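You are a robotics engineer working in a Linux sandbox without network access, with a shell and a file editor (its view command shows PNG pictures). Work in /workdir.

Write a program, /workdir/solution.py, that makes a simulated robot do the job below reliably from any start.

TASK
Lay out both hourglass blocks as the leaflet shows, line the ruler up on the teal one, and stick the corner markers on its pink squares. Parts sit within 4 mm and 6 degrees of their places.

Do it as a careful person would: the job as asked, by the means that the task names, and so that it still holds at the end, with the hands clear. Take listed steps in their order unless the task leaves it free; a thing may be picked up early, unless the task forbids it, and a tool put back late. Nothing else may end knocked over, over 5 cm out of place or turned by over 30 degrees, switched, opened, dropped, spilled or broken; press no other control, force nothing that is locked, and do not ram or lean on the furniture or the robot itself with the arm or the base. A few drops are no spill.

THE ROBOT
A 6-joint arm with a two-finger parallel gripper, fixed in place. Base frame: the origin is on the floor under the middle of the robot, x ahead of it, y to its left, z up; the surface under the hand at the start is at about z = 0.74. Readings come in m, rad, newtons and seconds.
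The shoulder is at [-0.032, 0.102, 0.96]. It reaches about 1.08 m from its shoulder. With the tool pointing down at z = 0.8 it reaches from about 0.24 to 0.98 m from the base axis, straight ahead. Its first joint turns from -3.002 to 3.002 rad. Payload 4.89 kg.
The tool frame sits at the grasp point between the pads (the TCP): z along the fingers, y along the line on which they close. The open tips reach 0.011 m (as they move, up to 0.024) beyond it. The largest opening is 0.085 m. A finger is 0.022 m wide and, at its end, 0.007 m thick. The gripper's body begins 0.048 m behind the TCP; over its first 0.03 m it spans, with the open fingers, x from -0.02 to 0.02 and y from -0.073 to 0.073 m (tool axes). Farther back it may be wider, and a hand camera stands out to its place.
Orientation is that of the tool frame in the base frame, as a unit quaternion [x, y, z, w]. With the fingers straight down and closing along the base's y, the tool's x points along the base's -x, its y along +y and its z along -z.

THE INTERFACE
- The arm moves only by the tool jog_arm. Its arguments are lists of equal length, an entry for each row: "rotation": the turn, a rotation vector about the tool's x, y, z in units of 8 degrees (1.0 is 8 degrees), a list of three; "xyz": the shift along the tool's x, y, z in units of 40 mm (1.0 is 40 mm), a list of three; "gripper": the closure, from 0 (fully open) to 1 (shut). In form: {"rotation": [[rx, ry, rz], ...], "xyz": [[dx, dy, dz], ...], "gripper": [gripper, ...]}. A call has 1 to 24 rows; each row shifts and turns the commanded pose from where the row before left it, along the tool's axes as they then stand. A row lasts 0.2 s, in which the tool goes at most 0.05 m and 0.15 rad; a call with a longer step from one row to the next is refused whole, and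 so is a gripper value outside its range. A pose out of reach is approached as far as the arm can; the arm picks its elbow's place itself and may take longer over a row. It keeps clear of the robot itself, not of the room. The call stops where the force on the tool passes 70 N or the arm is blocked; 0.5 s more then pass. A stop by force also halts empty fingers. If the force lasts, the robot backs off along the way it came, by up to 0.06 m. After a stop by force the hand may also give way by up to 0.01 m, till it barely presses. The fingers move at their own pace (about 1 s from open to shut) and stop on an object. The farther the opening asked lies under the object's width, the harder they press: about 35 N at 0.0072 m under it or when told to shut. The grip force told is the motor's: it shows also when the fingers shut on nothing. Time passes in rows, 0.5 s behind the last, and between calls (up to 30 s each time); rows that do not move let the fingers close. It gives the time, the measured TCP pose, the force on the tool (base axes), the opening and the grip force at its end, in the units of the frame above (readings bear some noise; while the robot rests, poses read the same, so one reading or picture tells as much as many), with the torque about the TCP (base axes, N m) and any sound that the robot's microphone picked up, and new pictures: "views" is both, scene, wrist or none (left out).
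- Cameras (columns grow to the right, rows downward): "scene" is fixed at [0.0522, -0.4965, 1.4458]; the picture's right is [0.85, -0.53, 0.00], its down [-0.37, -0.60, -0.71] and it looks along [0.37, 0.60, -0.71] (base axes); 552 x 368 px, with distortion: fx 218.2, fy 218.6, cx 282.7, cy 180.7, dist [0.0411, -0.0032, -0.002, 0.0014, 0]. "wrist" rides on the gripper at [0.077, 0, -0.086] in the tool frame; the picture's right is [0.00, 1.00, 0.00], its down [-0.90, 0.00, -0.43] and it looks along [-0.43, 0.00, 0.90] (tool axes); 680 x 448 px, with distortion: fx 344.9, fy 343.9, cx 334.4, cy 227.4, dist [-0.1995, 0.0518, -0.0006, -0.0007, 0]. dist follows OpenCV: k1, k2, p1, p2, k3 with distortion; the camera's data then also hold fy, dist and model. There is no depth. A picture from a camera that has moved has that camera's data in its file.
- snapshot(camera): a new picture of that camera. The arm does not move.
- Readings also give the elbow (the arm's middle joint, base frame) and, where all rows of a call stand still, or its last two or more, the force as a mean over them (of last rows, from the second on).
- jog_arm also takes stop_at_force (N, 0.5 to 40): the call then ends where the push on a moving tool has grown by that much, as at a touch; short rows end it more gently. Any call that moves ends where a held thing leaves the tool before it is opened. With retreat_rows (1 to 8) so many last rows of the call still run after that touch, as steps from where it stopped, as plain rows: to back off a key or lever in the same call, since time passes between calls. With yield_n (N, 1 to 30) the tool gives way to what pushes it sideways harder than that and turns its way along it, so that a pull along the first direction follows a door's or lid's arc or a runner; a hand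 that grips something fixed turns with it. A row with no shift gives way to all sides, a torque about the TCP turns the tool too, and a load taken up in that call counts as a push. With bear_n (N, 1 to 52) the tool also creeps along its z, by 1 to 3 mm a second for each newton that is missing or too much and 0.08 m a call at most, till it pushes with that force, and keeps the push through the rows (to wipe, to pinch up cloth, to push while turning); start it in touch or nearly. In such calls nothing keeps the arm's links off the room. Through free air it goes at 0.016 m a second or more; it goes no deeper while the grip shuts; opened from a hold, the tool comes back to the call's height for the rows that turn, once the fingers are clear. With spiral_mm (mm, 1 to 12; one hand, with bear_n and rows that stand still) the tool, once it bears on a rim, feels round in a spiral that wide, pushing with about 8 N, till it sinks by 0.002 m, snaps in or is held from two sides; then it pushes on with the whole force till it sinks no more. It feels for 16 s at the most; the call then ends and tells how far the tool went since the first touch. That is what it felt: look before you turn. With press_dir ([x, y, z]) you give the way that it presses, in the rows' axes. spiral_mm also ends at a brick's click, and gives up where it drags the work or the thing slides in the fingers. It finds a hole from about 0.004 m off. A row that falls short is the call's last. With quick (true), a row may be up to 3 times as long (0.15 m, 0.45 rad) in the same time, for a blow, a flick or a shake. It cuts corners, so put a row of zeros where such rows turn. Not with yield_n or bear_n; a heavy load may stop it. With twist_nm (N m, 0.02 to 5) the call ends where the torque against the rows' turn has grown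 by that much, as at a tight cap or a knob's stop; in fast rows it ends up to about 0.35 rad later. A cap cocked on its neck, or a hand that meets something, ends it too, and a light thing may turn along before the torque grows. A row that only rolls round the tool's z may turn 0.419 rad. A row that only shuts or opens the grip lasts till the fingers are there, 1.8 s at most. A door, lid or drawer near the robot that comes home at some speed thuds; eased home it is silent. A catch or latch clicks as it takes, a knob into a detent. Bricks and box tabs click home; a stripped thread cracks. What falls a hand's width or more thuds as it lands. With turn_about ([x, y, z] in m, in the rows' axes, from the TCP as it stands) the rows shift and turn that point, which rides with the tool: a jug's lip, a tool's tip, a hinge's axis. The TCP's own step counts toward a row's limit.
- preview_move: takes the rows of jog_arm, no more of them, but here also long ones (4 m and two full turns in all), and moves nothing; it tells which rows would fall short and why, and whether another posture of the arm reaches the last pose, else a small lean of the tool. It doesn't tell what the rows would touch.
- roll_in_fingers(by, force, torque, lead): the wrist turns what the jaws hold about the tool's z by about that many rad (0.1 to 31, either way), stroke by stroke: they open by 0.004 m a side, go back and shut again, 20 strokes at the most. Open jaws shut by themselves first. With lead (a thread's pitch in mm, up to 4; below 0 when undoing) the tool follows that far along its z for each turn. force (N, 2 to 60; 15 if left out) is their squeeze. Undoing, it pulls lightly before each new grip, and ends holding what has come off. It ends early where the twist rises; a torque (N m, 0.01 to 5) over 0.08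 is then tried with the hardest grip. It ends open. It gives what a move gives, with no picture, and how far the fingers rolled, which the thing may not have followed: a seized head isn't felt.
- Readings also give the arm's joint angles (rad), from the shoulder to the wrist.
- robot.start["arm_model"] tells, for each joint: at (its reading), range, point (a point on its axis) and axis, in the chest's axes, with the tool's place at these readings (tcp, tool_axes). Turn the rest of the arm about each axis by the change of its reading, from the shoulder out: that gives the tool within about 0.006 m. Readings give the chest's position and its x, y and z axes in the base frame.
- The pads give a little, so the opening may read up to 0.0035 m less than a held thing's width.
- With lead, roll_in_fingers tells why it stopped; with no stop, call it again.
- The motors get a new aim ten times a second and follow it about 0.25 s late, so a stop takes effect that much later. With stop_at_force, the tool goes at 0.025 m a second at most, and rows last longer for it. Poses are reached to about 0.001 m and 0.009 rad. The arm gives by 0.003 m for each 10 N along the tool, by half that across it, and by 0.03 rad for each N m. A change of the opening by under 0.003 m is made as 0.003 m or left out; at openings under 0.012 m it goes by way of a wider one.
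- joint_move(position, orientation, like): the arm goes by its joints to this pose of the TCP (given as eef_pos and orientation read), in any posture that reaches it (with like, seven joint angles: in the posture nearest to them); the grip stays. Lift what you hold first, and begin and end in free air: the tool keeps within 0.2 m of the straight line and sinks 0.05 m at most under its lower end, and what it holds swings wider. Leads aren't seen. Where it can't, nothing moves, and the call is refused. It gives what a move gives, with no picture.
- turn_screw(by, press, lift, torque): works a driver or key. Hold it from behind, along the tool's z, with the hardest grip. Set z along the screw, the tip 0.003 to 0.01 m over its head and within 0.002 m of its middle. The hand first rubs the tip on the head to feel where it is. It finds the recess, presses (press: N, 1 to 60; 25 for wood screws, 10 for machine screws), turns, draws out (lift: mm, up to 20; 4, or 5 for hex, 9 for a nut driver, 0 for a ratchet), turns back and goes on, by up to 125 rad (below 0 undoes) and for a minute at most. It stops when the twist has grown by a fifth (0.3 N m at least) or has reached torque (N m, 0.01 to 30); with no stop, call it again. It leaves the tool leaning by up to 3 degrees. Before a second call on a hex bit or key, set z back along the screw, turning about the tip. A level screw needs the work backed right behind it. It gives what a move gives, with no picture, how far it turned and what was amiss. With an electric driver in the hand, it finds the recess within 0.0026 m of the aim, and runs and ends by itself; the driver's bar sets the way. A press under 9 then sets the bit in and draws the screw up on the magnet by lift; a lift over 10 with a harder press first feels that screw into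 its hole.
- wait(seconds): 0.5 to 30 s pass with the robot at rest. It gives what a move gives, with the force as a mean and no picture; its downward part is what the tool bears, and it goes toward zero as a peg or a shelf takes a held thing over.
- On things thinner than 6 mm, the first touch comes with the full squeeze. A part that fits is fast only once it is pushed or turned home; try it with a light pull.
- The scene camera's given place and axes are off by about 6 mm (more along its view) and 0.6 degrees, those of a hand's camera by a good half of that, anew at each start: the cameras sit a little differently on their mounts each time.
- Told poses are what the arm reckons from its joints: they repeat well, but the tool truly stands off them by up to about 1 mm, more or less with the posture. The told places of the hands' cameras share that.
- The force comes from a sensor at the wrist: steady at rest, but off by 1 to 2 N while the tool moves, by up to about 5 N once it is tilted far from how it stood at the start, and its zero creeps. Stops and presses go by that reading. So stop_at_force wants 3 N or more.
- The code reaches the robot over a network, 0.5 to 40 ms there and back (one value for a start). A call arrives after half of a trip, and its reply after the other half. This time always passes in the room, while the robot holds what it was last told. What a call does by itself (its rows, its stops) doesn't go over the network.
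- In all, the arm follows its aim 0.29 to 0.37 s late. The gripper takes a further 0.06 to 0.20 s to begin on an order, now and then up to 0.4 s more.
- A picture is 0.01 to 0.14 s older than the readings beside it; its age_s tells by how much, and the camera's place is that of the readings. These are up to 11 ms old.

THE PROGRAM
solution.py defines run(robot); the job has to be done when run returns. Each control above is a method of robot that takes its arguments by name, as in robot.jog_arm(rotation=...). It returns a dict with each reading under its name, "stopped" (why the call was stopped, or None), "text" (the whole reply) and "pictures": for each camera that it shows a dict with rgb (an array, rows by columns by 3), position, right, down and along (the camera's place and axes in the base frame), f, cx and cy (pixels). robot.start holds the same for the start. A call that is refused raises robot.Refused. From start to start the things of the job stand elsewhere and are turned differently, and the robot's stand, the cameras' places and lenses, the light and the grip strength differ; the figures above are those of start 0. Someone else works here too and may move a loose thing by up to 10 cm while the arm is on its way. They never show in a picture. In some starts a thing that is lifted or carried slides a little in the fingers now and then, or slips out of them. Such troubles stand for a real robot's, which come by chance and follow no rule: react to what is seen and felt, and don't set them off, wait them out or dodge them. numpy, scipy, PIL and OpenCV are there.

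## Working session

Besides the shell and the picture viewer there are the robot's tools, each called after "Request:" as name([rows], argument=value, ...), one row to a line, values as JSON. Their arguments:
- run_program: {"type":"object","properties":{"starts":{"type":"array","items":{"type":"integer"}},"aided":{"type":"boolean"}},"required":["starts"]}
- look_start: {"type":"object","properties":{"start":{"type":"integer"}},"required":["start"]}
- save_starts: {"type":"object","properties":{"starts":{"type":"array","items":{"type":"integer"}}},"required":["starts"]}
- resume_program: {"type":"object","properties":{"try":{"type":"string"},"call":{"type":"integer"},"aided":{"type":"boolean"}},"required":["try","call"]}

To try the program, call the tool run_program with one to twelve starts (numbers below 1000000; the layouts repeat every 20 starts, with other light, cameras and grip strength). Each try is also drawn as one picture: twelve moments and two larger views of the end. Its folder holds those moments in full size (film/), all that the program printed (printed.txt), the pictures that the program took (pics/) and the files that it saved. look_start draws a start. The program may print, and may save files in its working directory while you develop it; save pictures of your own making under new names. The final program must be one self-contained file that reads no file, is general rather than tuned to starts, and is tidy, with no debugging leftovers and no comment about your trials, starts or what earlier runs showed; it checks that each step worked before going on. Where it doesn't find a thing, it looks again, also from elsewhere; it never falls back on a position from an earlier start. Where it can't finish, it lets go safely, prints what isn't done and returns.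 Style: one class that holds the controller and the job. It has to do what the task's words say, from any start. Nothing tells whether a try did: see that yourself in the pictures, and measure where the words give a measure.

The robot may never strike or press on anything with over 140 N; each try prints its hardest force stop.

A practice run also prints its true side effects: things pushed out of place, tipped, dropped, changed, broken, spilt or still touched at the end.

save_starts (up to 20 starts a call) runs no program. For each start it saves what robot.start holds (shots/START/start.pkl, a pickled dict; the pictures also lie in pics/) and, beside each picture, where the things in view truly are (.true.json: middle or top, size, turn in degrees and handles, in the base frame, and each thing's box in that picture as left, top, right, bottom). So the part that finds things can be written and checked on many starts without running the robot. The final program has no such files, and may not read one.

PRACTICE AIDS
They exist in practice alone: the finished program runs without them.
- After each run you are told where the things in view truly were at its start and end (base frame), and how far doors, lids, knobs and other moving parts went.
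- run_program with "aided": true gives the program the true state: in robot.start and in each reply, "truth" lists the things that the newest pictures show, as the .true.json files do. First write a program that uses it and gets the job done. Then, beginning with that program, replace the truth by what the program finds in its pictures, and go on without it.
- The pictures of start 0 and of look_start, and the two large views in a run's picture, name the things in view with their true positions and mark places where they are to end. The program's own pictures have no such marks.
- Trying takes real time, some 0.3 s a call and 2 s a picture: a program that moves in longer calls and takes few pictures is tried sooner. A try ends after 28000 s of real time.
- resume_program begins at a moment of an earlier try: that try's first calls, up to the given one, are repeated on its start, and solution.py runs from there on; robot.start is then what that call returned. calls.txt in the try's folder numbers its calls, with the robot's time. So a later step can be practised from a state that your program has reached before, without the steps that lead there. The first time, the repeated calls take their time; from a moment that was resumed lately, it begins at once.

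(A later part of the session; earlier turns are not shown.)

```bash
cd /workdir && cat src/a_head.py src/b_init.py
```

```text
"""Lays out two hourglass blocks, lines the ruler up on the teal one and sticks on its corner markers.

Poses are 4x4 matrices in the base frame unless their name says otherwise. The layout board's frame
lies in the middle of its top, x to the right and y toward the back fence; the mat's lies on the mat,
under the board's first place. A part's frame lies in the middle of its underside; a patch's apex
points along its -y. The hand's frame is the tool's, turned upright: z points away from the fingers
and x away from the camera.
"""
from itertools import cycle, product
from types import SimpleNamespace

import cv2
import numpy as np
from scipy.spatial.transform import Rotation

MM = 0.001
DEG = np.pi / 180
UP = np.array([0.0, 0.0, 1.0])
HAND_TO_TOOL = np.diag([-1.0, 1.0, -1.0, 1.0])

# The kit.
INCH = 25.4 * MM
BLOCK = 4.5 * INCH
BLOCK_CENTRES = ((-92.85 * MM, 12.85 * MM), (62.15 * MM, 12.85 * MM))
BOARD = np.array([(-165, -90), (165, -90), (165, 90), (-165, 90)]) * MM
BOARD_THICKNESS = 12 * MM
MAT_THICKNESS = 8 * MM
DESK_HEIGHT = 0.74
FENCES = np.array([(-157.7, 70.4, 161.4, 77.6), (-157.7, -44.2, -150.5, 70.4),
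                   (-2.7, -44.2, 4.6, 70.4)]) * MM
FENCE_HEIGHT = 4 * MM
PATCH_CORNERS = np.array([(-55.9, 27.5), (0.0, -28.4), (55.9, 27.5)]) * MM
PATCH_FROM_CENTRE = 29.15 * MM
RULER_HALF = 3 * INCH
PINK_SQUARES = np.array([(48.1, 66.2), (48.1, -48.1), (-66.2, -48.1)]) * MM
PINK_HALF = 10 * MM
KNOB = np.array([8.8, -8.8]) * MM
KNOB_TOP = 27 * MM
MARKER_HALF = 9.4 * MM
THICKNESS = {"patch": 8 * MM, "marker": 9 * MM, "ruler": 3 * MM}
OUTLINE = {"patch": PATCH_CORNERS,
           "marker": np.array([(-1, -1), (1, -1), (1, 1), (-1, 1)]) * MARKER_HALF,
           "ruler": np.array([(-1, -1), (1, -1), (1, 1), (-1, 1)]) * RULER_HALF}
GRIP_WIDTH = {"patch": 55 * MM, "marker": 19 * MM, "ruler": 22 * MM}

# The desk, in the mat's frame: the leaflet leans behind the mat, and a wall runs past its right end.
MAT = np.array([-0.42, -0.21, 0.42, 0.10])
DESK_FRONT = -0.245
LEAFLET_HALF = 0.3
LEAFLET_FOOT = 0.116
WALL = 0.565

# The leaflet's order: each block's colours, and for each side its outward turn and how far from its
# place a patch is set down so that the fingers have room. From there it is slid home.
BLOCK_COLOURS = (("navy", "white", "navy", "white"), ("white", "teal", "white", "teal"))
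SIDES = (("left", 90 * DEG, (13 * MM, -4 * MM)), ("back", 0.0, (18 * MM, -13 * MM)),
         ("right", -90 * DEG, (14 * MM, -12 * MM)), ("front", 180 * DEG, (0.0, -25 * MM)))

# How near its place a part is brought, and how near it has to be in the end.
GOOD = {"patch": (2.0 * MM, 2.5 * DEG), "ruler": (1.8 * MM, 1.0 * DEG), "marker": (1.8 * MM, 3.5 * DEG)}
ALLOWED = (3.2 * MM, 4.5 * DEG)
SLIDING = (45 * MM, 2.5 * DEG)

# The places in the mat's frame that are looked at in a search. Each new search shifts the close views.
OVERVIEWS = ((0.0, -0.07), (0.3, -0.07), (-0.32, -0.07))
CLOSE_VIEWS = ((0.0, 0.0), (-0.25, 0.03), (-0.25, -0.16), (-0.48, -0.14), (-0.48, 0.08), (0.0, -0.17),
               (0.25, -0.16), (0.42, -0.14), (0.42, 0.08), (0.25, 0.03))
SEARCH_SHIFTS = ((0.0, 0.0), (0.06, 0.08), (-0.08, 0.08), (0.08, -0.05), (-0.1, -0.05))

# The tilts, in degrees, at which a part that leans on an edge is looked for.
TILTS = {"patch": (8, 16, 24), "marker": (12, 24, 36, 48), "ruler": (6,)}

# How far a fit may shift and turn a part that lies anyhow, and one that lies flat at a known height.
ANY_WAY = (0.005, 0.005, 0.005, 0.15, 0.15, 0.1)
FLAT = (0.005, 0.005, 0, 0, 0, 0.1)

# The hand: how far the fingertips reach beyond the TCP at each opening; the half width, thickness and
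# height over the tip of a pad and of its backing; and where the camera rides.
FULL_OPENING = 85 * MM
TIP_REACH = np.array([(0, 23.9), (21, 24.1), (34, 23.1), (51, 20.9), (59, 19), (68, 17), (85, 11)]) * MM
FINGER_HALF_WIDTH = 11 * MM
FINGER_THICKNESS = 8 * MM
FINGER_TIERS = ((FINGER_HALF_WIDTH, FINGER_THICKNESS, 0.0), (8 * MM, 12.5 * MM, 2.5 * MM))
CAMERA_PLACE = np.array([-0.077, 0.0, 0.086])
CAMERA_ALONG = np.array([0.43, 0.0, -0.903])

# The wrist: how far it may turn, how far it is above the TCP, and where the forearm ends beside it.
WRIST_LIMIT = 162 * DEG
WRIST_HEIGHT = 0.25
FOREARM_END = np.array([-0.06, -0.185, 0.0])

# How far the hand may lean when it lays a part, and how far the fingertips may stay above their usual depth.
MOST_LEAN = {"patch": 20 * DEG, "marker": 10 * DEG, "ruler": 25 * DEG}
MOST_RISE = {"patch": 3.2 * MM, "marker": 4.2 * MM, "ruler": 3.2 * MM}


def frame(x=0.0, y=0.0, z=0.0, yaw=0.0):
    """A level pose."""
    c, s = np.cos(yaw), np.sin(yaw)
    return np.array([[c, -s, 0, x], [s, c, 0, y], [0, 0, 1, z], [0, 0, 0, 1.0]])


def twist(shift=(0, 0, 0), turn=(0, 0, 0)):
    """The pose made of a shift and a rotation vector."""
    pose = np.eye(4)
    pose[:3, :3] = cv2.Rodrigues(np.array(turn, float))[0]
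    pose[:3, 3] = shift
    return pose


def between(start, end):
    """The pose `end` as seen from `start`."""
    return np.linalg.solve(start, end)


def transform(pose, points):
    return np.asarray(points, float) @ pose[:3, :3].T + pose[:3, 3]


def turn_of(pose):
    return Rotation.from_matrix(pose[:3, :3]).as_rotvec()


def yaw_of(pose):
    return np.arctan2(pose[1, 0] - pose[0, 1], pose[0, 0] + pose[1, 1])


def tilt_of(pose):
    return np.arccos(min(1.0, abs(pose[2, 2])))


def levelled(pose):
    return frame(*pose[:3, 3], yaw_of(pose))


def raised(pose, height):
    """The pose lifted to at least a height."""
    return frame(z=max(0.0, height - pose[2, 3])) @ pose


def distance(first, second):
    """The level distance between two poses."""
    return np.linalg.norm(first[:2, 3] - second[:2, 3])


def wrap(angle, period=2 * np.pi):
    return (angle + period / 2) % period - period / 2


def rectangle(x0, y0, x1, y1):
    return np.array([(x0, y0), (x1, y0), (x1, y1), (x0, y1)])


def square(half, x=0.0, y=0.0):
    return rectangle(x - half, y - half, x + half, y + half)


def at_height(outline, *heights):
    """The corners of an outline at each of the heights."""
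    return np.array([(x, y, z) for z in heights for x, y in outline])


def shared(first, second):
    """The corners of the area that two convex sets of points share, seen from above."""
    hulls = [cv2.convexHull((points[:, :2] / MM).astype(np.float32)) for points in (first, second)]
    area, corners = cv2.intersectConvexConvex(*hulls)
    return corners.reshape(-1, 2) * MM if area > 0.5 else np.empty((0, 2))


def overlap(first, second):
    return len(shared(first, second)) > 0


def tip_reach(opening):
    return np.interp(opening, *TIP_REACH.T)


class HourglassJob:
    """The controller and the job."""

    def __init__(self, robot):
        self.robot = robot
        self.state = robot.start
        self.aim = self.hand()
        self.asked_opening = FULL_OPENING
        self.mount = np.eye(4)
        self.shapes = self.kit_shapes()
        self.steps = self.leaflet_steps()
        self.board = None
        self.mat = None
        self.parts = []
        self.held = None
        self.failures = []
        self.unsearched = []
        self.base_axis = np.add(self.state["chest position"], robot.start["arm_model"]["point"][0])[:2]
        x, y = self.aim[:2, 3] - self.base_axis
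        self.arm_offset = np.hypot(x, y) * np.sin(np.arctan2(y, x) - self.state["joint angles"][0])

    # ------------------------------------------------------------------ the arm

    def hand(self):
        turn = Rotation.from_quat(self.state["orientation"]).as_rotvec()
        return twist(self.state["eef_pos"], turn) @ HAND_TO_TOOL

    def opening(self):
        return self.state["grip_width"]

    def arm_heading(self, place):
        """The direction in which the arm stretches when the hand is over a place."""
        x, y = place[:2] - self.base_axis
        return np.arctan2(y, x) - np.arcsin(np.clip(self.arm_offset / np.hypot(x, y), -1, 1))

    def wrist_turn(self, hand):
        return wrap(yaw_of(hand) - self.arm_heading(hand[:3, 3]))

    def route(self, start, goal, step):
        """Hand poses along a straight line that bends round the arm's base and never overturns the wrist."""
        ends = np.array([start[:3, 3], goal[:3, 3]])
        nearest = min(0.32, *np.linalg.norm(ends[:, :2] - self.base_axis, axis=1))
        turns = [self.wrist_turn(start), self.wrist_turn(goal)]
        leans = np.array([turn_of(between(levelled(pose), pose)) for pose in (start, goal)])

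        def pose_at(share):
            place = ends[0] + share * (ends[1] - ends[0])
            outward = place[:2] - self.base_axis
            place[:2] = self.base_axis + outward * max(1.0, nearest / np.linalg.norm(outward))
            yaw = self.arm_heading(place) + turns[0] + share * (turns[1] - turns[0])
            return frame(*place, yaw) @ twist(turn=leans[0] + share * (leans[1] - leans[0]))

        count = 1
        while True:
            poses = [pose_at(share) for share in np.linspace(0, 1, count + 1)]
            steps = [between(a, b) for a, b in zip(poses, poses[1:])]
            excess = max(max(np.linalg.norm(s[:3, 3]) / step, np.linalg.norm(turn_of(s)) / 0.13) for s in steps)
            if excess <= 1:
                return poses[1:]
            count = int(np.ceil(count * excess))

    def rows(self, poses):
        """The arguments of jog_arm that lead from each pose to the next."""
        steps = [between(a @ HAND_TO_TOOL, b @ HAND_TO_TOOL) for a, b in zip(poses, poses[1:])]
        return {"xyz": [(s[:3, 3] / 0.04).tolist() for s in steps],
                "rotation": [(turn_of(s) / (8 * DEG)).tolist() for s in steps],
                "gripper": [float(np.clip(1 - self.asked_opening / FULL_OPENING, 0, 1))] * len(steps)}

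    def follow(self, poses, **options):
        """Moves the hand through the poses; tells whether it went all the way."""
        for first in range(0, len(poses), 24):
            leg = poses[first:first + 24]
            self.state = self.robot.jog_arm(**self.rows([self.aim, *leg]), **options)
            miss = np.linalg.norm(between(leg[-1], self.hand())[:3, 3])
            if self.state["stopped"] or "out of reach" in self.state["text"] or miss > 6 * MM:
                self.aim = self.hand()
                return False
            self.aim = leg[-1]
        return True

    def move(self, goal, step=0.04, **options):
        return self.follow(self.route(self.aim, goal, step) + [goal], **options)

    def move_exactly(self, goal, step=0.04):
        """Moves, then takes out what the joints' stickiness has left over; tells whether the hand is there."""
        arrived = self.move(goal, step)
        for _ in range(3):
            error = between(self.hand(), goal)
            if not arrived or np.linalg.norm(error[:3, 3]) < 0.7 * MM and np.linalg.norm(turn_of(error)) < 0.6 * DEG:
                break
            arrived = self.move(self.aim @ error)
        return arrived and distance(self.hand(), goal) < 2.5 * MM

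    def set_opening(self, opening):
        self.asked_opening = min(opening, FULL_OPENING)
        self.follow([self.aim])

    def travel(self, goal, height):
        """Goes to a pose by way of a height at which the fingers clear everything."""
        if distance(self.aim, goal) < 0.02 and abs(wrap(yaw_of(goal) - yaw_of(self.aim))) < 10 * DEG:
            return self.move(goal)
        stops = [self.aim, raised(self.aim, height), raised(goal, height), goal]
        poses = [pose for a, b in zip(stops, stops[1:]) if not np.allclose(a, b) for pose in self.route(a, b, 0.04)]
        return self.follow(poses + [goal])

    def reachable(self, *goals):
        """Whether the arm can go to each of the poses in turn."""
        poses = [self.aim]
        for goal in goals:
            route = self.route(poses[-1], goal, 0.1)
            poses += route[::-(len(route) // 8 + 1)][::-1]
        try:
            return "would fall short" not in self.robot.preview_move(**self.rows(poses))["text"]
        except self.robot.Refused:
            return False

    def intrusion(self, hand, opening):
        """How far the hand or the forearm reaches into the space that the leaflet or the wall may take up."""
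        tip, side = tip_reach(opening), opening / 2 + FINGER_THICKNESS
        corners = np.vstack([at_height(rectangle(-0.012, -side, 0.012, side), -tip),
                             at_height(rectangle(-0.021, -side - 0.027, 0.021, side + 0.027), 0.037 - tip),
                             at_height(rectangle(-0.105, -0.025, 0.06, 0.025), 0.075),
                             at_height(square(0.05), WRIST_HEIGHT)])
        wrist = transform(hand, UP * WRIST_HEIGHT)
        forearm = transform(frame(*wrist, self.arm_heading(wrist)), FOREARM_END)
        x, y, z = transform(np.linalg.inv(self.mat), [*transform(hand, corners), forearm]).T
        into_leaflet = (y - LEAFLET_FOOT - 0.53 * z)[(abs(x) < LEAFLET_HALF) & (z < 0.28)]
        return max(0.0, x.max() - WALL, *into_leaflet)

    def can_look_from(self, hand):
        return self.intrusion(hand, FULL_OPENING) == 0 and self.reachable(hand)

    def travel_height(self):
        """The hand's height at which whatever it carries clears everything on the desk."""
        tops = [corners[:, 2].max() for corners in self.obstacles(self.parts)]
        return max(self.board[2, 3] + 0.02, *tops) + 0.048

    @staticmethod
    def looking_at(place, yaw, gap, pitch=0.0, roll=0.0):
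        """The hand's pose from which the camera sees a place, `gap` away, clear of the fingers."""
        hand = frame(yaw=yaw) @ twist(turn=(0, pitch, 0)) @ twist(turn=(roll, 0, 0))
        sight = transform(twist(turn=(0, 10 * DEG, 0)), CAMERA_ALONG)
        return twist(place - transform(hand, CAMERA_PLACE + gap * sight)) @ hand

    def look(self):
        return self.view_of(self.robot.snapshot(camera="wrist")["pictures"]["wrist"])

    def look_at(self, place, yaw, gap, rolls=(0.0,)):
        """A picture of a place from as nearly straight above as the arm and the wall allow, or rolled to one side."""
        for evasion, pitch, roll in product((0, -14), (10, 0, -10, -20, -30), rolls):
            pose = self.looking_at(place, yaw, gap, pitch * DEG, roll + evasion * DEG)
            if self.can_look_from(pose):
                self.travel(pose, self.travel_height())
                break
        return self.look()
```

```bash
cd /workdir && cat src/c_vision.py
```

```text
    # ------------------------------------------------------------------ shapes

    @staticmethod
    def shape(lines, spacing):
        """Sample points along lines given as (from, to, kind, side).

        Kind is 0 for an edge, 1 for a bright line and -1 for a dark one. A line with a side shows
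        only from that side.
        """
        rows = []
        for index, (start, end, kind, side) in enumerate(lines):
            start, end = np.array(start, float), np.array(end, float)
            length = np.linalg.norm(end - start)
            for share in np.linspace(0, 1, max(2, int(length / spacing)) + 4)[2:-2]:
                rows.append([*(start + share * (end - start)), *((end - start) / length), *side, kind, index])
        rows = np.array(rows)
        return SimpleNamespace(points=rows[:, :3], tangents=rows[:, 3:6], sides=rows[:, 6:9],
                               kinds=rows[:, 9], lines=rows[:, 10].astype(int))

    @staticmethod
    def ring(outline, z, kind=0, outside_only=False):
        """The lines round an anticlockwise outline."""
        return [((*a, z), (*b, z), kind, (b[1] - a[1], a[0] - b[0], 0) if outside_only else (0, 0, 0))
                for a, b in zip(outline, np.roll(outline, -1, axis=0))]

    def kit_shapes(self):
        """What the cameras see of each thing. A part's first lines run round its top."""
        anywhere = (0, 0, 0)
        rim = self.ring(BOARD, 0)
        board = list(rim)
        for x, y in BLOCK_CENTRES:
            corners = at_height(square(BLOCK / 2, x, y), 0)
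            board += [(corners[i], corners[j], 1, anywhere) for i, j in ((0, 1), (1, 2), (0, 2), (1, 3))]
        board += [((x * MM, -0.08, 0), (x * MM, 0.068, 0), 1, anywhere) for x in (-20.4, 132.0, 157.4)]
        board += [((-0.16, y * MM, 0), (0.16, y * MM, 0), 1, anywhere) for y in (-57.0, -82.4)]
        for fence in FENCES:
            for top, foot in zip(self.ring(rectangle(*fence), FENCE_HEIGHT, outside_only=True),
                                 self.ring(rectangle(*fence), 0, outside_only=True)):
                if np.linalg.norm(top[3]) > BLOCK / 2:
                    board += [foot, (*top[:3], -np.array(top[3]))]
        ruler = [line for x, y in PINK_SQUARES for line in self.ring(square(PINK_HALF, x, y), 0, -1)]
        for inches in range(1, 6):
            offset, end = inches * INCH - RULER_HALF, RULER_HALF if inches < 5 else INCH
            ruler += [((offset, RULER_HALF if inches < 5 else 2 * INCH, 0), (offset, -end, 0), -1, anywhere),
                      ((-RULER_HALF if inches < 5 else -2 * INCH, -offset, 0), (end, -offset, 0), -1, anywhere)]
        ruler.append(((-RULER_HALF, RULER_HALF, 0), (0, 0, 0), -1, anywhere))

        def prism(outline, height):
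            return self.ring(outline, height) + self.ring(outline, 0, outside_only=True)

        return {"rim": self.shape(rim, 6 * MM), "board": self.shape(board, 5 * MM),
                "patch": self.shape(prism(PATCH_CORNERS, THICKNESS["patch"]), 2.5 * MM),
                "marker": self.shape(prism(square(MARKER_HALF), THICKNESS["marker"]), 1.2 * MM),
                "ruler": self.shape(ruler, 3 * MM)}

    # ------------------------------------------------------------------ pictures

    def view_of(self, picture, on_hand=True):
        """A picture with its camera's data and a mask of what the hand hides."""
        axes = np.stack([picture["right"], picture["down"], picture["along"]], axis=1)
        told = twist(picture["position"], Rotation.from_matrix(axes).as_rotvec())
        rgb = np.asarray(picture["rgb"], np.float32)
        view = SimpleNamespace(
            rgb=rgb, told=told, on_hand=on_hand, hand=self.hand(), field=self.edge_field(rgb),
            focal=np.array([picture["f"], picture.get("fy", picture["f"])]),
            centre=np.array([picture["cx"], picture["cy"]]), lens=picture.get("dist", np.zeros(5)),
            hidden=np.zeros(rgb.shape[:2], np.uint8))
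        if on_hand:
            inner, tip = self.opening() / 2, tip_reach(self.opening())
            for side in (-1, 1):
                for half_x, near, far, back, front in ((0.013, -0.001, 0.010, 0.04, -0.001),
                                                       (0.015, 0.006, 0.02, 0.05, 0.012),
                                                       (0.021, -0.008, 0.035, 0.07, 0.037)):
                    outline = rectangle(-half_x, side * (inner + near), half_x, side * (inner + far))
                    self.hide(view, view.hidden, transform(view.hand, at_height(outline, back - tip, front - tip)))
            view.hidden[-16:] = 1
        return view

    def camera(self, view):
        return view.told @ self.mount if view.on_hand else view.told

    def project(self, view, points, camera=None):
        """The pixels at which points appear; far off the picture for points outside the lens's field."""
        camera = self.camera(view) if camera is None else camera
        local = (points - camera[:3, 3]) @ camera[:3, :3]
        depth = np.maximum(local[..., 2], 1e-3)
        x, y = local[..., 0] / depth, local[..., 1] / depth
        k1, k2, p1, p2, k3 = view.lens
        r2 = np.minimum(x * x + y * y, 4.0)
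        scale = 1 + r2 * (k1 + r2 * (k2 + r2 * k3))
        pixels = np.stack([x * scale + 2 * p1 * x * y + p2 * (r2 + 2 * x * x),
                           y * scale + p1 * (r2 + 2 * y * y) + 2 * p2 * x * y], axis=-1)
        return np.clip(pixels * view.focal + view.centre, -3000, 3000)

    def hide(self, view, mask, corners):
        """Marks in the mask what a convex body covers."""
        pairs = np.linspace(corners[:, None], corners[None], 5).reshape(-1, 3)
        cv2.fillConvexPoly(mask, cv2.convexHull(self.project(view, pairs).round().astype(np.int32)), 1)

    def behind(self, view, bodies):
        """The same view with what the bodies cover masked too."""
        masked = SimpleNamespace(**vars(view))
        masked.hidden = view.hidden.copy()
        for corners in bodies:
            self.hide(view, masked.hidden, corners)
        return masked

    @staticmethod
    def sample(image, pixels, border=0):
        """An image's values at an array of pixels."""
        grid = pixels.reshape(len(pixels), -1, 2).astype(np.float32)
        values = cv2.remap(image, grid, None, cv2.INTER_LINEAR, borderValue=border)
        return values.reshape(pixels.shape[:-1] + image.shape[2:])

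    def in_sight(self, view, pixels, margin=3):
        height, width = view.hidden.shape
        inside = np.all((pixels > margin) & (pixels < (width - 1 - margin, height - 1 - margin)), axis=-1)
        return inside & (self.sample(view.hidden, pixels) == 0)

    @staticmethod
    def edge_field(rgb):
        """Each pixel's edge direction, its angle doubled, at a length that saturates with contrast."""
        image = cv2.GaussianBlur(np.log(rgb + 20), (0, 0), 0.8)
        dx, dy = (cv2.Sobel(image, cv2.CV_32F, *order, scale=1 / 8) for order in ((1, 0), (0, 1)))
        xx, yy, xy = (dx * dx).sum(axis=2), (dy * dy).sum(axis=2), (dx * dy).sum(axis=2)
        field = np.dstack([yy - xx, -2 * xy]) / (xx + yy + 0.04 ** 2)[..., None]
        return cv2.GaussianBlur(field, (0, 0), 0.8)

    @staticmethod
    def doubled(directions):
        x, y = directions[:, 0], directions[:, 1]
        return np.stack([x * x - y * y, 2 * x * y], axis=1).astype(np.float32)

    def drawn(self, view, shape, pose):
        """A shape's points in a picture: pixels, line directions and which of them can be seen."""
        points = transform(pose, shape.points)
        pixels = self.project(view, points)
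        directions = self.project(view, transform(pose, shape.points + shape.tangents * MM)) - pixels
        directions /= np.linalg.norm(directions, axis=1, keepdims=True) + 1e-9
        facing = np.sum((shape.sides @ pose[:3, :3].T) * (self.camera(view)[:3, 3] - points), axis=1) >= 0
        return pixels, directions, facing & self.in_sight(view, pixels)

    def colour_at(self, view, points):
        """The typical colour at those of the points that can be seen; None if most are hidden."""
        pixels = self.project(view, points)
        seen = self.in_sight(view, pixels, 1)
        return np.median(self.sample(view.rgb, pixels[seen]), axis=0) + 3 if seen.mean() > 0.3 else None

    # ------------------------------------------------------------------ finding shapes

    def matches(self, view, shape, area, half_size, cell, yaws, count, least):
        """Level poses in the plane of `area` at which the shape's top lines lie on edges, best first."""
        top = ~shape.sides.any(axis=1) | (shape.points[:, 2] == FENCE_HEIGHT)
        points, tangents = shape.points[top], shape.tangents[top]
        radius = int(np.linalg.norm(points[:, :2], axis=1).max() / cell) + 2
        cells = (np.array(half_size) / cell).astype(int)
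        xs, ys = (np.arange(-n - radius, n + radius + 1) * cell for n in cells)
        plane = np.dstack([*np.meshgrid(xs, ys), np.full((len(ys), len(xs)), np.median(points[:, 2]))])
        pixels = self.project(view, transform(area, plane))
        pixel_size = np.linalg.norm(self.camera(view)[:3, 3] - area[:3, 3]) / view.focal[0]
        smooth = cv2.GaussianBlur(view.rgb, (0, 0), max(0.3, 0.4 * cell / pixel_size))
        seen = cv2.erode(self.in_sight(view, pixels, 1).astype(np.uint8), np.ones((5, 5), np.uint8))
        field = self.edge_field(self.sample(smooth, pixels)) * seen[..., None]
        best = np.full((2 * cells[1] + 1, 2 * cells[0] + 1), -1.0, np.float32)
        best_yaw = np.zeros_like(best)
        for yaw in yaws:
            spots = (transform(frame(yaw=yaw), points)[:, :2] / cell).round().astype(int) + radius
            stencil = np.zeros((2 * radius + 1, 2 * radius + 1, 2), np.float32)
            np.add.at(stencil, (spots[:, 1], spots[:, 0]), self.doubled(transform(frame(yaw=yaw), tangents)))
            score = cv2.matchTemplate(field, stencil, cv2.TM_CCORR) / len(points)
            best_yaw[score > best] = yaw
            best = np.maximum(best, score)
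        peaks = np.argwhere((best == cv2.dilate(best, np.ones((9, 9), np.uint8))) & (best > least))
        peaks = peaks[np.argsort(-best[tuple(peaks.T)])][:count]
        return [area @ frame(xs[col + radius], ys[row + radius], 0, best_yaw[row, col]) for row, col in peaks]

    def best_shift(self, view, shape, pose, shifts):
        """How well one of the shifts brings the shape's lines onto edges, and the pose after it."""
        pixels, directions, seen = self.drawn(view, shape, pose)
        if seen.sum() < 10:
            return 0.0, pose
        moves = self.project(view, pose[:3, 3] + shifts) - self.project(view, pose[:3, 3])
        field = self.sample(view.field, pixels[seen][None] + moves[:, None])
        scores = np.einsum("spc,pc->s", field, self.doubled(directions[seen])) / (seen.sum() + 10)
        return scores.max(), frame(*shifts[scores.argmax()]) @ pose

    def search(self, views, shape, poses, radius, spread):
        """The best fit that starts from one of the poses, shifted level by up to `radius`.

        The first view tells the shift, and a second one how far along the line of sight the shape is.
        """
        sight = poses[0][:3, 3] - self.camera(views[0])[:3, 3]
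        step = 1.5 * np.linalg.norm(sight) / views[0].focal[0]
        offsets = np.arange(-int(radius / step), int(radius / step) + 1) * step
        across = np.array(list(product(offsets, offsets, [0.0])))
        along = np.arange(-25, 26)[:, None] * MM * sight / np.linalg.norm(sight)
        scored = []
        for pose in poses:
            total = 0.0
            for view, shifts in zip(views, (across, along)):
                score, pose = self.best_shift(view, shape, pose, shifts)
                total += score
            scored.append((total, pose))
        best = sorted(scored, key=lambda entry: -entry[0])[:len(poses) // 40 + 1]
        return max((self.fit(views, shape, pose, spread, (4, 3, 2, 2)) for _, pose in best),
                   key=lambda pose: sum(self.support(view, shape, pose) for view in views))

    def trace(self, view, shape, pose, reach):
        """Looks across each line, `reach` pixels to both sides, for where the picture really has it."""
        pixels, directions, seen = self.drawn(view, shape, pose)
        index = np.flatnonzero(seen)
        if len(index) == 0:
            return None
        pixels, directions, kinds = pixels[index], directions[index], shape.kinds[index, None]
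        normals = directions[:, ::-1] * (-1, 1)
        across = np.arange(-2 * reach - 7, 2 * reach + 8) / 2
        grid = (pixels[:, None, None] + across[None, :, None, None] * normals[:, None, None]
                + np.array([-1.5, 0, 1.5])[None, None, :, None] * directions[:, None, None])
        profile = cv2.GaussianBlur(self.sample(view.rgb, grid).mean(axis=2), (7, 1), 1.2)
        grey = profile.mean(axis=2)
        edge = np.linalg.norm(profile[:, 5:-3] - profile[:, 3:-5], axis=2) / np.sqrt(3)
        ridge = (grey[:, 4:-4] - (grey[:, 8:] + grey[:, :-8]) / 2) * kinds
        response = np.where(kinds == 0, edge, ridge) / (grey.mean(axis=1, keepdims=True) + 20)
        left, middle, right = response[:, :-2], response[:, 1:-1], response[:, 2:]
        across = across[5:-5]
        appeal = np.where((middle >= left) & (middle > right) & (middle > 0), middle / (abs(middle) + 0.06), 0)
        pick = np.arange(len(index)), np.argmax(appeal * np.exp(-(across / reach) ** 2), axis=1)
        bend = np.minimum(left[pick] - 2 * middle[pick] + right[pick], -1e-6)
        offset = across[pick[1]] + np.clip(0.25 * (left[pick] - right[pick]) / bend, -0.5, 0.5)
        strength = np.where(appeal[pick] > 0, middle[pick], 0)
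        return SimpleNamespace(view=view, index=index, normals=normals, offset=offset, strength=strength,
                               pixels=pixels + offset[:, None] * normals)

    def fit(self, views, shape, guess, spread, reaches=(4, 2, 2), mount_spread=None, sightings=None):
        """The pose at which the shape's lines lie best on those in the views.

        `spread` tells how far the pose may differ from the guess, along and about its own axes.
        With `mount_spread` the camera's mounting is fitted as well. `sightings` tell where each
        view by itself has the shape, if that may be far from the guess.
        """
        spread = np.array([*spread, *(mount_spread or ())]) + 1e-9
        first_mount, values = self.mount, np.zeros(len(spread))

        def poses(values):
            change = values * spread
            mount = first_mount @ twist(change[6:9], change[9:]) if mount_spread else first_mount
            return guess @ twist(change[:3], change[3:6]), mount

        def misses(values, traces):
            pose, mount = poses(values)
            return np.concatenate([
                np.sum((self.project(t.view, transform(pose, shape.points[t.index]), t.view.told @ mount)
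                        - t.pixels) * t.normals, axis=1) for t in traces])

        for reach in reaches:
            starts, sightings = sightings or [poses(values)[0]] * len(views), None
            traces = [t for t in (self.trace(view, shape, start, reach) for view, start in zip(views, starts)) if t]
            if not traces:
                break
            strength = np.concatenate([t.strength for t in traces])
            miss = misses(values, traces)
            slopes = np.stack([misses(values + step, traces) - miss for step in np.eye(len(values)) * 0.01], 1) * 100
            change = np.zeros(len(values))
            for scale in (reach / 2, reach / 3, reach / 4, reach / 4):
                weight = strength ** 2 / (strength ** 2 + 0.03 ** 2) / (1 + ((miss + slopes @ change) / scale) ** 2)
                change = -np.linalg.solve(slopes.T * weight @ slopes + np.eye(len(values)),
                                          slopes.T * weight @ miss + values)
            values = values + change
            self.mount = poses(values)[1]
        return poses(values)[0]

    def support(self, view, shape, pose, kind=None, slack=1.2):
        """The share of the shape's points that lie on a line in the picture, to within `slack` pixels.

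        For a patch or marker it is the least share among its sides, each of which has to be in sight.
        """
        traced = self.trace(view, shape, pose, 2)
        if traced is None or len(traced.index) < 20:
            return 0.0
        good = (abs(traced.offset) < slack) & (traced.strength > 0.02)
        if kind not in ("patch", "marker"):
            return good.mean()
        lines, shares = len(OUTLINE[kind]), []
        for line in range(lines):
            # A top edge may not stand out from the side below it, whose foot then shows instead.
            options = [good[shape.lines[traced.index] == twin] for twin in (line, line + lines)]
            shares.append(max(option.sum() / max(len(option), 5) for option in options))
        return min(shares)

    def colour_of(self, view, kind, pose):
        """The colour of a patch or marker, or "pink" for a ruler's squares; None if it is none of the kit's."""
        if kind == "ruler":
            colours = [self.colour_at(view, transform(pose, at_height(square(PINK_HALF / 2, x, y), 0)))
                       for x, y in PINK_SQUARES]
            pink = [c[0] > 1.12 * c[1] and c[2] > 0.92 * c[1] for c in colours if c is not None]
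            return "pink" if sum(pink) >= 2 else None
        inside = self.colour_at(view, self.scaled_outline(kind, pose, 0.3, 0.65))
        if inside is None:
            return None
        green, blue = np.log(inside[1] / inside[0]), np.log(inside[2] / inside[1])
        if kind == "patch" and green > 0.3 and blue < 0.27:
            return "teal"
        if kind == "patch" and blue > 0.32:
            return "navy"
        return "white" if abs(green) < 0.24 and abs(blue) < 0.27 and inside[2] > 80 else None

    @staticmethod
    def scaled_outline(kind, pose, *scales):
        """Points on a part's top outline, shrunk or grown about its middle."""
        outline = OUTLINE[kind]
        middle = outline.mean(axis=0)
        rim = np.linspace(outline, np.roll(outline, -1, axis=0), 8, endpoint=False).reshape(-1, 2) - middle
        return transform(pose, at_height(np.vstack([middle + rim * scale for scale in scales]), THICKNESS[kind]))

    def stands_out(self, view, part, pose):
        """Whether a part's top is even and unlike what is round it, which printed outlines and letters are not."""
        tones = []
        for scales in ((0.3, 0.6), (1.5 if part.kind == "patch" else 2.0,)):
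            pixels = self.project(view, self.scaled_outline(part.kind, pose, *scales))
            pixels = pixels[self.in_sight(view, pixels, 1)]
            if len(pixels) < 6:
                return False
            tones.append(np.log(self.sample(view.rgb, pixels) + 20))
        top = np.median(tones[0], axis=0)
        inside, outside = (np.linalg.norm(tone - top, axis=1) for tone in tones)
        unlike = top[2] - tones[1][:, 2] > 0.08 if part.colour == "white" else outside > 0.15
        return np.mean(unlike) > 0.6 and np.percentile(inside, 75) < 0.6 * np.median(outside)

    def is_there(self, view, part, pose):
        """Whether the picture shows the part at this pose."""
        return (self.support(view, self.shapes[part.kind], pose, part.kind) > 0.5
                and self.colour_of(view, part.kind, pose) == part.colour
                and (part.kind == "ruler" or self.stands_out(view, part, pose)))

    @staticmethod
    def variants(kind, pose, tilts=()):
        """A part's pose, turned about its middle by small steps and tilted every way by each of the tilts."""
        grain, count = {"patch": (3, 5), "marker": (7.5, 6), "ruler": (1.5, 8)}[kind]
        leans = [(0, 0, 0)] + [(tilt * np.cos(way), tilt * np.sin(way), 0)
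                               for tilt in np.array(tilts) * DEG for way in np.arange(0, 360, 30) * DEG]
        middle = UP * THICKNESS[kind] / 2
        return [pose @ twist(middle, lean) @ frame(*-middle, turn * grain * DEG)
                for turn in range(-count, count + 1) for lean in leans]

    def locate(self, views, part):
        """A part's pose from two views, looked for lying flat and then leaning; None if it isn't there."""
        kind, shape = part.kind, self.shapes[part.kind]

        def merit(pose):
            if any(self.is_mirage(view, part, pose) or not self.is_there(view, part, pose) for view in views):
                return 0.0
            return np.mean([self.support(view, shape, pose, sides) for view in views for sides in (None, kind)])

        poses = [self.search(views, shape, self.variants(kind, levelled(part.pose)), 15 * MM, ANY_WAY)]
        flat = self.fit(views, shape, self.settled(part, poses[0]), FLAT)
        if merit(flat) > max(0.8, merit(poses[0]) - 0.06):
            return flat
        poses.append(self.search(views, shape, self.variants(kind, levelled(part.pose), TILTS[kind]), 15 * MM, ANY_WAY))
        poses += [self.fit(views, shape, frame(z=rise * MM) @ poses[-1], ANY_WAY, (6, 4, 2, 2)) for rise in (-3, 3, 6)]
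        best = max(poses, key=merit)
        if merit(flat) > max(0.0, merit(best) - 0.06):
            return flat
        return best if merit(best) > 0 else None

    def parts_in(self, view, kind, area, half_size):
        """The parts of a kind that lie in a level area, the clearest first."""
        shape, found = self.shapes[kind], []
        cell, yaws, least = {"patch": (2 * MM, np.arange(0, 360, 5), 0.3),
                             "marker": (1.5 * MM, np.arange(0, 90, 10), 0.25),
                             "ruler": (2 * MM, np.arange(0, 360, 2), 0.1)}[kind]
        for guess in self.matches(view, shape, area, half_size, cell, yaws * DEG, 40, least):
            if self.colour_of(view, kind, guess) is None or any(distance(guess, p.pose) < 15 * MM for p in found):
                continue
            pose = self.fit([view], shape, guess, (0.005, 0.005, 0.004, 0.1, 0.1, 0.1), (6, 4, 2, 2))
            part = SimpleNamespace(kind=kind, colour=self.colour_of(view, kind, pose), pose=pose, step=None,
                                   support=self.support(view, shape, pose, kind))
            if part.colour and self.is_there(view, part, pose):
                found.append(part)
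        return sorted(found, key=lambda part: -part.support)[:1 if kind == "ruler" else None]
```

```bash
cd /workdir && cat src/d_world.py
```

```text
    # ------------------------------------------------------------------ the board

    def board_guesses(self):
        """Where the scene camera sees something dark of the board's size, with its front toward the robot."""
        view = self.view_of(self.robot.start["pictures"]["scene"], on_hand=False)
        area = frame(0.55, 0.0, DESK_HEIGHT + MAT_THICKNESS + BOARD_THICKNESS)
        rim = np.linspace(BOARD, np.roll(BOARD, -1, axis=0), 8).reshape(-1, 2)
        guesses = []
        for pose in self.matches(view, self.shapes["rim"], area, (0.4, 0.7), 5 * MM,
                                 np.arange(0, 180, 3) * DEG, 12, 0.25):
            inside, outside = (self.colour_at(view, transform(pose, at_height(rim * scale, 0))) for scale in (0.7, 1.3))
            if inside is not None and outside is not None and inside[0] < 0.7 * outside[0]:
                facing_away = pose[:2, 1] @ (pose[:2, 3] - self.base_axis) < 0
                guesses.append(pose @ frame(yaw=np.pi * facing_away))
        return guesses[:3]

    def board_in(self, view, area, half_size, yaws, height_spread=0.0):
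        """The board's pose in a picture, or None."""
        shape, best, best_support = self.shapes["board"], None, 0.55
        for guess in self.matches(view, shape, area, half_size, 3 * MM, yaws, 4, 0.08):
            pose = self.fit([view], shape, guess, (0.01, 0.01, height_spread, 0, 0, 0.05), (8, 6, 4, 2, 2))
            support = self.support(view, shape, pose)
            if support > best_support and self.drawn(view, shape, pose)[2].sum() > 100:
                best, best_support = pose, support
        return best

    def find_board(self):
        """Looks where the scene camera points to, and failing that round the front of the robot."""
        height = DESK_HEIGHT + MAT_THICKNESS + BOARD_THICKNESS
        sweep = [frame(*self.base_axis, height, bearing * DEG) @ frame(x=reach, yaw=-np.pi / 2)
                 for reach, bearing in (*product((0.55, 0.7), (30, 0, 60)), (0.55, -30))]
        for guess in self.board_guesses() + sweep:
            pose = self.looking_at(guess[:3, 3], yaw_of(guess) + np.pi / 2, 0.46)
            if abs(self.wrist_turn(pose)) < WRIST_LIMIT and self.reachable(pose):
                self.travel(pose, pose[2, 3])
                view = self.look()
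                self.board = self.board_in(view, guess, (0.25, 0.2), np.arange(0, 360, 2) * DEG, 0.01)
                if self.board is not None:
                    return view
        return None

    def calibrate(self, first_view):
        """Looks at the board from several sides to learn how the hand's camera sits; tells whether that worked."""
        views = [first_view]
        for yaw, pitch, roll, gap in ((0, -15, 0, 0.26), (0, 10, 20, 0.24), (80, 10, 0, 0.24),
                                      (-80, 10, 0, 0.24), (0, 10, -20, 0.24)):
            pose = self.looking_at(self.board[:3, 3], yaw_of(self.board) + (90 + yaw) * DEG, gap,
                                   pitch * DEG, roll * DEG)
            if self.can_look_from(pose) and self.move(pose):
                views.append(self.look())
        return len(views) > 3 and self.fit_mount(views)

    def fit_mount(self, views):
        """Fits the camera's mounting and the board's pose to views of the board; tells whether they all agree."""
        shape = self.shapes["board"]
        sightings = [self.board_in(view, self.board, (0.04, 0.04), np.arange(-3, 4) * DEG, 0.01) for view in views]
        pose = self.fit(views, shape, self.board, (0.01, 0.01, 0.01, 0.002, 0.002, 0.05), (10, 6, 4, 2, 2),
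                        mount_spread=(0.004, 0.004, 0.006, 0.01, 0.01, 0.01),
                        sightings=[self.board if seen is None else seen for seen in sightings])
        if min(self.support(view, shape, pose) for view in views) > 0.7:
            self.board = levelled(pose)
            return True
        self.mount = np.eye(4)
        return False

    def track_board(self, view):
        """Updates the board's pose, and that of what is laid on it, from a picture; tells whether it shows there."""
        shape = self.shapes["board"]
        held = [self.cover(self.held.kind, view.hand @ self.held.in_hand)] if self.held else []
        uncovered = self.behind(view, held + [self.cover(part.kind, part.pose) for part in self.parts])
        pose = self.fit([uncovered], shape, self.board, FLAT, (6, 4, 2, 2))
        if self.support(uncovered, shape, pose) < 0.6 or self.drawn(uncovered, shape, pose)[2].sum() < 60:
            pose = self.board_in(self.behind(view, held), self.board, (0.13, 0.13), np.arange(-45, 46, 1.5) * DEG)
            if pose is None:
                return False
        for part in self.parts:
            if part.step:
                part.pose = pose @ between(self.board, part.pose)
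        self.board = pose
        return True

    def find_board_again(self):
        """Looks for the board from higher up, after it has gone from the close view."""
        for across, along in ((0, -0.03), (0, -0.15), (-0.15, -0.05), (0.15, -0.05)):
            place = transform(self.board, (across, along, 0))
            if self.track_board(self.look_at(place, yaw_of(self.mat) + np.pi / 2, 0.38)):
                return True
        return False

    # ------------------------------------------------------------------ the parts

    @staticmethod
    def body(kind, pose, margin=0.0):
        """The corners of a part, grown sideways by a margin."""
        outline = (OUTLINE[kind][:, None] + square(margin)).reshape(-1, 2)
        return transform(pose, at_height(outline, 0, THICKNESS[kind]))

    def cover(self, kind, pose):
        """The corners of what can't be seen through in a part, with a margin; of the ruler, that is its knob."""
        if kind == "ruler":
            return transform(pose, at_height(square(13 * MM, *KNOB), 0, KNOB_TOP))
        return self.body(kind, pose, 2.5 * MM)

    def others(self, part):
        return [other for other in self.parts if other is not part]

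    def obstacles(self, parts):
        """The corners of the mat, the board and the given parts, on all of which a finger could land."""
        fixed = [transform(self.mat, at_height(rectangle(*MAT), 0)), transform(self.board, at_height(BOARD, 0))]
        fixed += [transform(self.board, at_height(rectangle(*fence), FENCE_HEIGHT)) for fence in FENCES]
        return (fixed + [self.body(part.kind, part.pose) for part in parts]
                + [self.cover(part.kind, part.pose) for part in parts if part.kind == "ruler"])

    def headroom(self, face, parts):
        """The least height of a flat face above the desk and above all that lies under it."""
        slope = np.linalg.lstsq(face[:, :2] - face[0, :2], face[:, 2] - face[0, 2], rcond=None)[0]
        heights = [face[0, 2] + (shared(face, other) - face[0, :2]) @ slope - other[:, 2].max()
                   for other in self.obstacles(parts)]
        return np.concatenate([face[:, 2] - (self.mat[2, 3] - MAT_THICKNESS), *heights]).min()

    def clearance(self, part, pose):
        """How far the middle of a part's underside would be above the desk, the boards, the ruler and what is laid."""
        solid = [other for other in self.others(part) if other.step or other.kind == "ruler"]
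        return self.headroom(transform(pose, at_height(OUTLINE[part.kind] / 2, 0)), solid)

    def settled(self, part, pose):
        """The pose laid flat on what is under it."""
        level = frame(*transform(pose, UP * THICKNESS[part.kind])[:2], pose[2, 3], yaw_of(pose))
        return frame(z=-self.clearance(part, level)) @ level

    def meets_ruler(self, corners, parts):
        """Whether a ruler among the parts lies over or under an area."""
        return any(overlap(corners, self.body(part.kind, part.pose)) for part in parts if part.kind == "ruler")

    def is_mirage(self, view, part, pose):
        """Whether an outline is only made of print and glare: it reaches into things, or the ruler's lines cross it."""
        inside = self.scaled_outline(part.kind, pose, 0.2, 0.35, 0.5)
        lines = np.linalg.norm(self.sample(view.field, self.project(view, inside)), axis=1).mean()
        return self.clearance(part, pose) < -2.7 * MM or lines > 0.2 and self.meets_ruler(inside, self.others(part))

    def twin_of(self, view, seen):
        """The known part, if any, that a sighting shows again."""
        def apart(part):
            tops = np.array([transform(p.pose, UP * THICKNESS[p.kind]) for p in (part, seen)])
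            scale = np.linalg.norm(tops[1] - self.camera(view)[:3, 3]) / view.focal[0]
            return np.linalg.norm(np.subtract(*self.project(view, tops))) * scale

        return next((part for part in self.parts if (part.kind, part.colour) == (seen.kind, seen.colour)
                     and (part.kind == "ruler" or apart(part) < 15 * MM)), None)

    def is_on_print(self, seen):
        """Whether a sighting lies on the board or the ruler, whose printed lines can look like a part."""
        body = self.body(seen.kind, seen.pose)
        return overlap(body, transform(self.board, at_height(BOARD, 0))) or self.meets_ruler(body, self.parts)

    def forget(self, part):
        self.parts = self.others(part)

    def scan(self, place, gap):
        """Looks at a place on the desk and notes the parts round it, on the mat or on top of the blocks."""
        area = frame(*place[:2], self.mat[2, 3], yaw_of(self.mat))
        target = area[:3, 3], yaw_of(area) + np.pi / 2, gap
        views, areas = [self.look_at(*target)], [(area, (0.58 * gap, 0.5 * gap))]
        if any(part.step for part in self.parts) and distance(area, self.board) < 0.3:
            areas.insert(0, (self.board @ frame(z=THICKNESS["patch"]), BOARD[2]))
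        for kind, (area, half_size) in product(("ruler", "patch", "marker"), areas):
            for seen in self.parts_in(views[0], kind, area, half_size):
                twin, (x, y) = self.twin_of(views[0], seen), between(self.mat, seen.pose)[:2, 3]
                if twin and twin.step is None and seen.support > twin.support - 0.05:
                    twin.pose, twin.support = seen.pose, seen.support
                if twin or y < DESK_FRONT - 0.01 or abs(x) < LEAFLET_HALF and y > 0.15:
                    continue
                if kind != "ruler" and self.is_on_print(seen):
                    if len(views) == 1:
                        views.append(self.look_at(*target, rolls=(15 * DEG, -15 * DEG)))
                    seen.pose = self.locate(views, seen)
                if seen.pose is not None and not self.twin_of(views[0], seen):
                    self.parts.append(seen)

    def survey(self, wanted=None):
        """Looks the desk over for loose parts; then again from nearer, till the wanted step has a promising one."""
        self.parts = [part for part in self.parts if part.step]
        for place in OVERVIEWS:
            self.scan(transform(self.mat, (*place, 0)), 0.47)
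        if wanted is not None:
            area = self.mat @ frame(*next(wanted.search_shifts))
            for place in CLOSE_VIEWS:
                if any(self.failures_at(part) == 0 for part in self.spares(wanted)):
                    return
                self.scan(transform(area, (*place, 0)), 0.3)

    def spares(self, step):
        return [p for p in self.parts if p.step is None and (p.kind, p.colour) == (step.kind, step.colour)]

    def failures_at(self, part):
        """How often picking has failed where a part lies."""
        return sum(kind == part.kind and distance(pose, part.pose) < 20 * MM for kind, pose in self.failures)

    def free_spot(self, part):
        """The nearest level place on the mat that has room for a part and for the fingers round it."""
        cell = 5 * MM
        xs, ys = np.arange(MAT[0], MAT[2], cell), np.arange(MAT[1], MAT[3], cell)
        free = np.zeros((len(ys), len(xs)), np.uint8)
        free[1:-1, 1:-1] = 1
        for corners in self.obstacles(self.others(part))[1:]:
            cells = (transform(np.linalg.inv(self.mat), corners)[:, :2] - MAT[:2]) / cell
            cv2.fillConvexPoly(free, cv2.convexHull(cells.round().astype(np.int32)), 0)
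        places = transform(self.mat, np.dstack([*np.meshgrid(xs, ys), np.zeros(free.shape)]))
        reach = np.linalg.norm(places[..., :2] - self.base_axis, axis=2)
        room = cv2.distanceTransform(free, cv2.DIST_L2, 5) * cell * ((reach > 0.34) & (reach < 0.88))
        needed = {"patch": 0.065, "marker": 0.04, "ruler": 0.11}[part.kind]
        merit = np.minimum(room, needed) - 0.01 * np.linalg.norm(places - part.pose[:3, 3], axis=2)
        return places[np.unravel_index(np.argmax(merit), merit.shape)]
```

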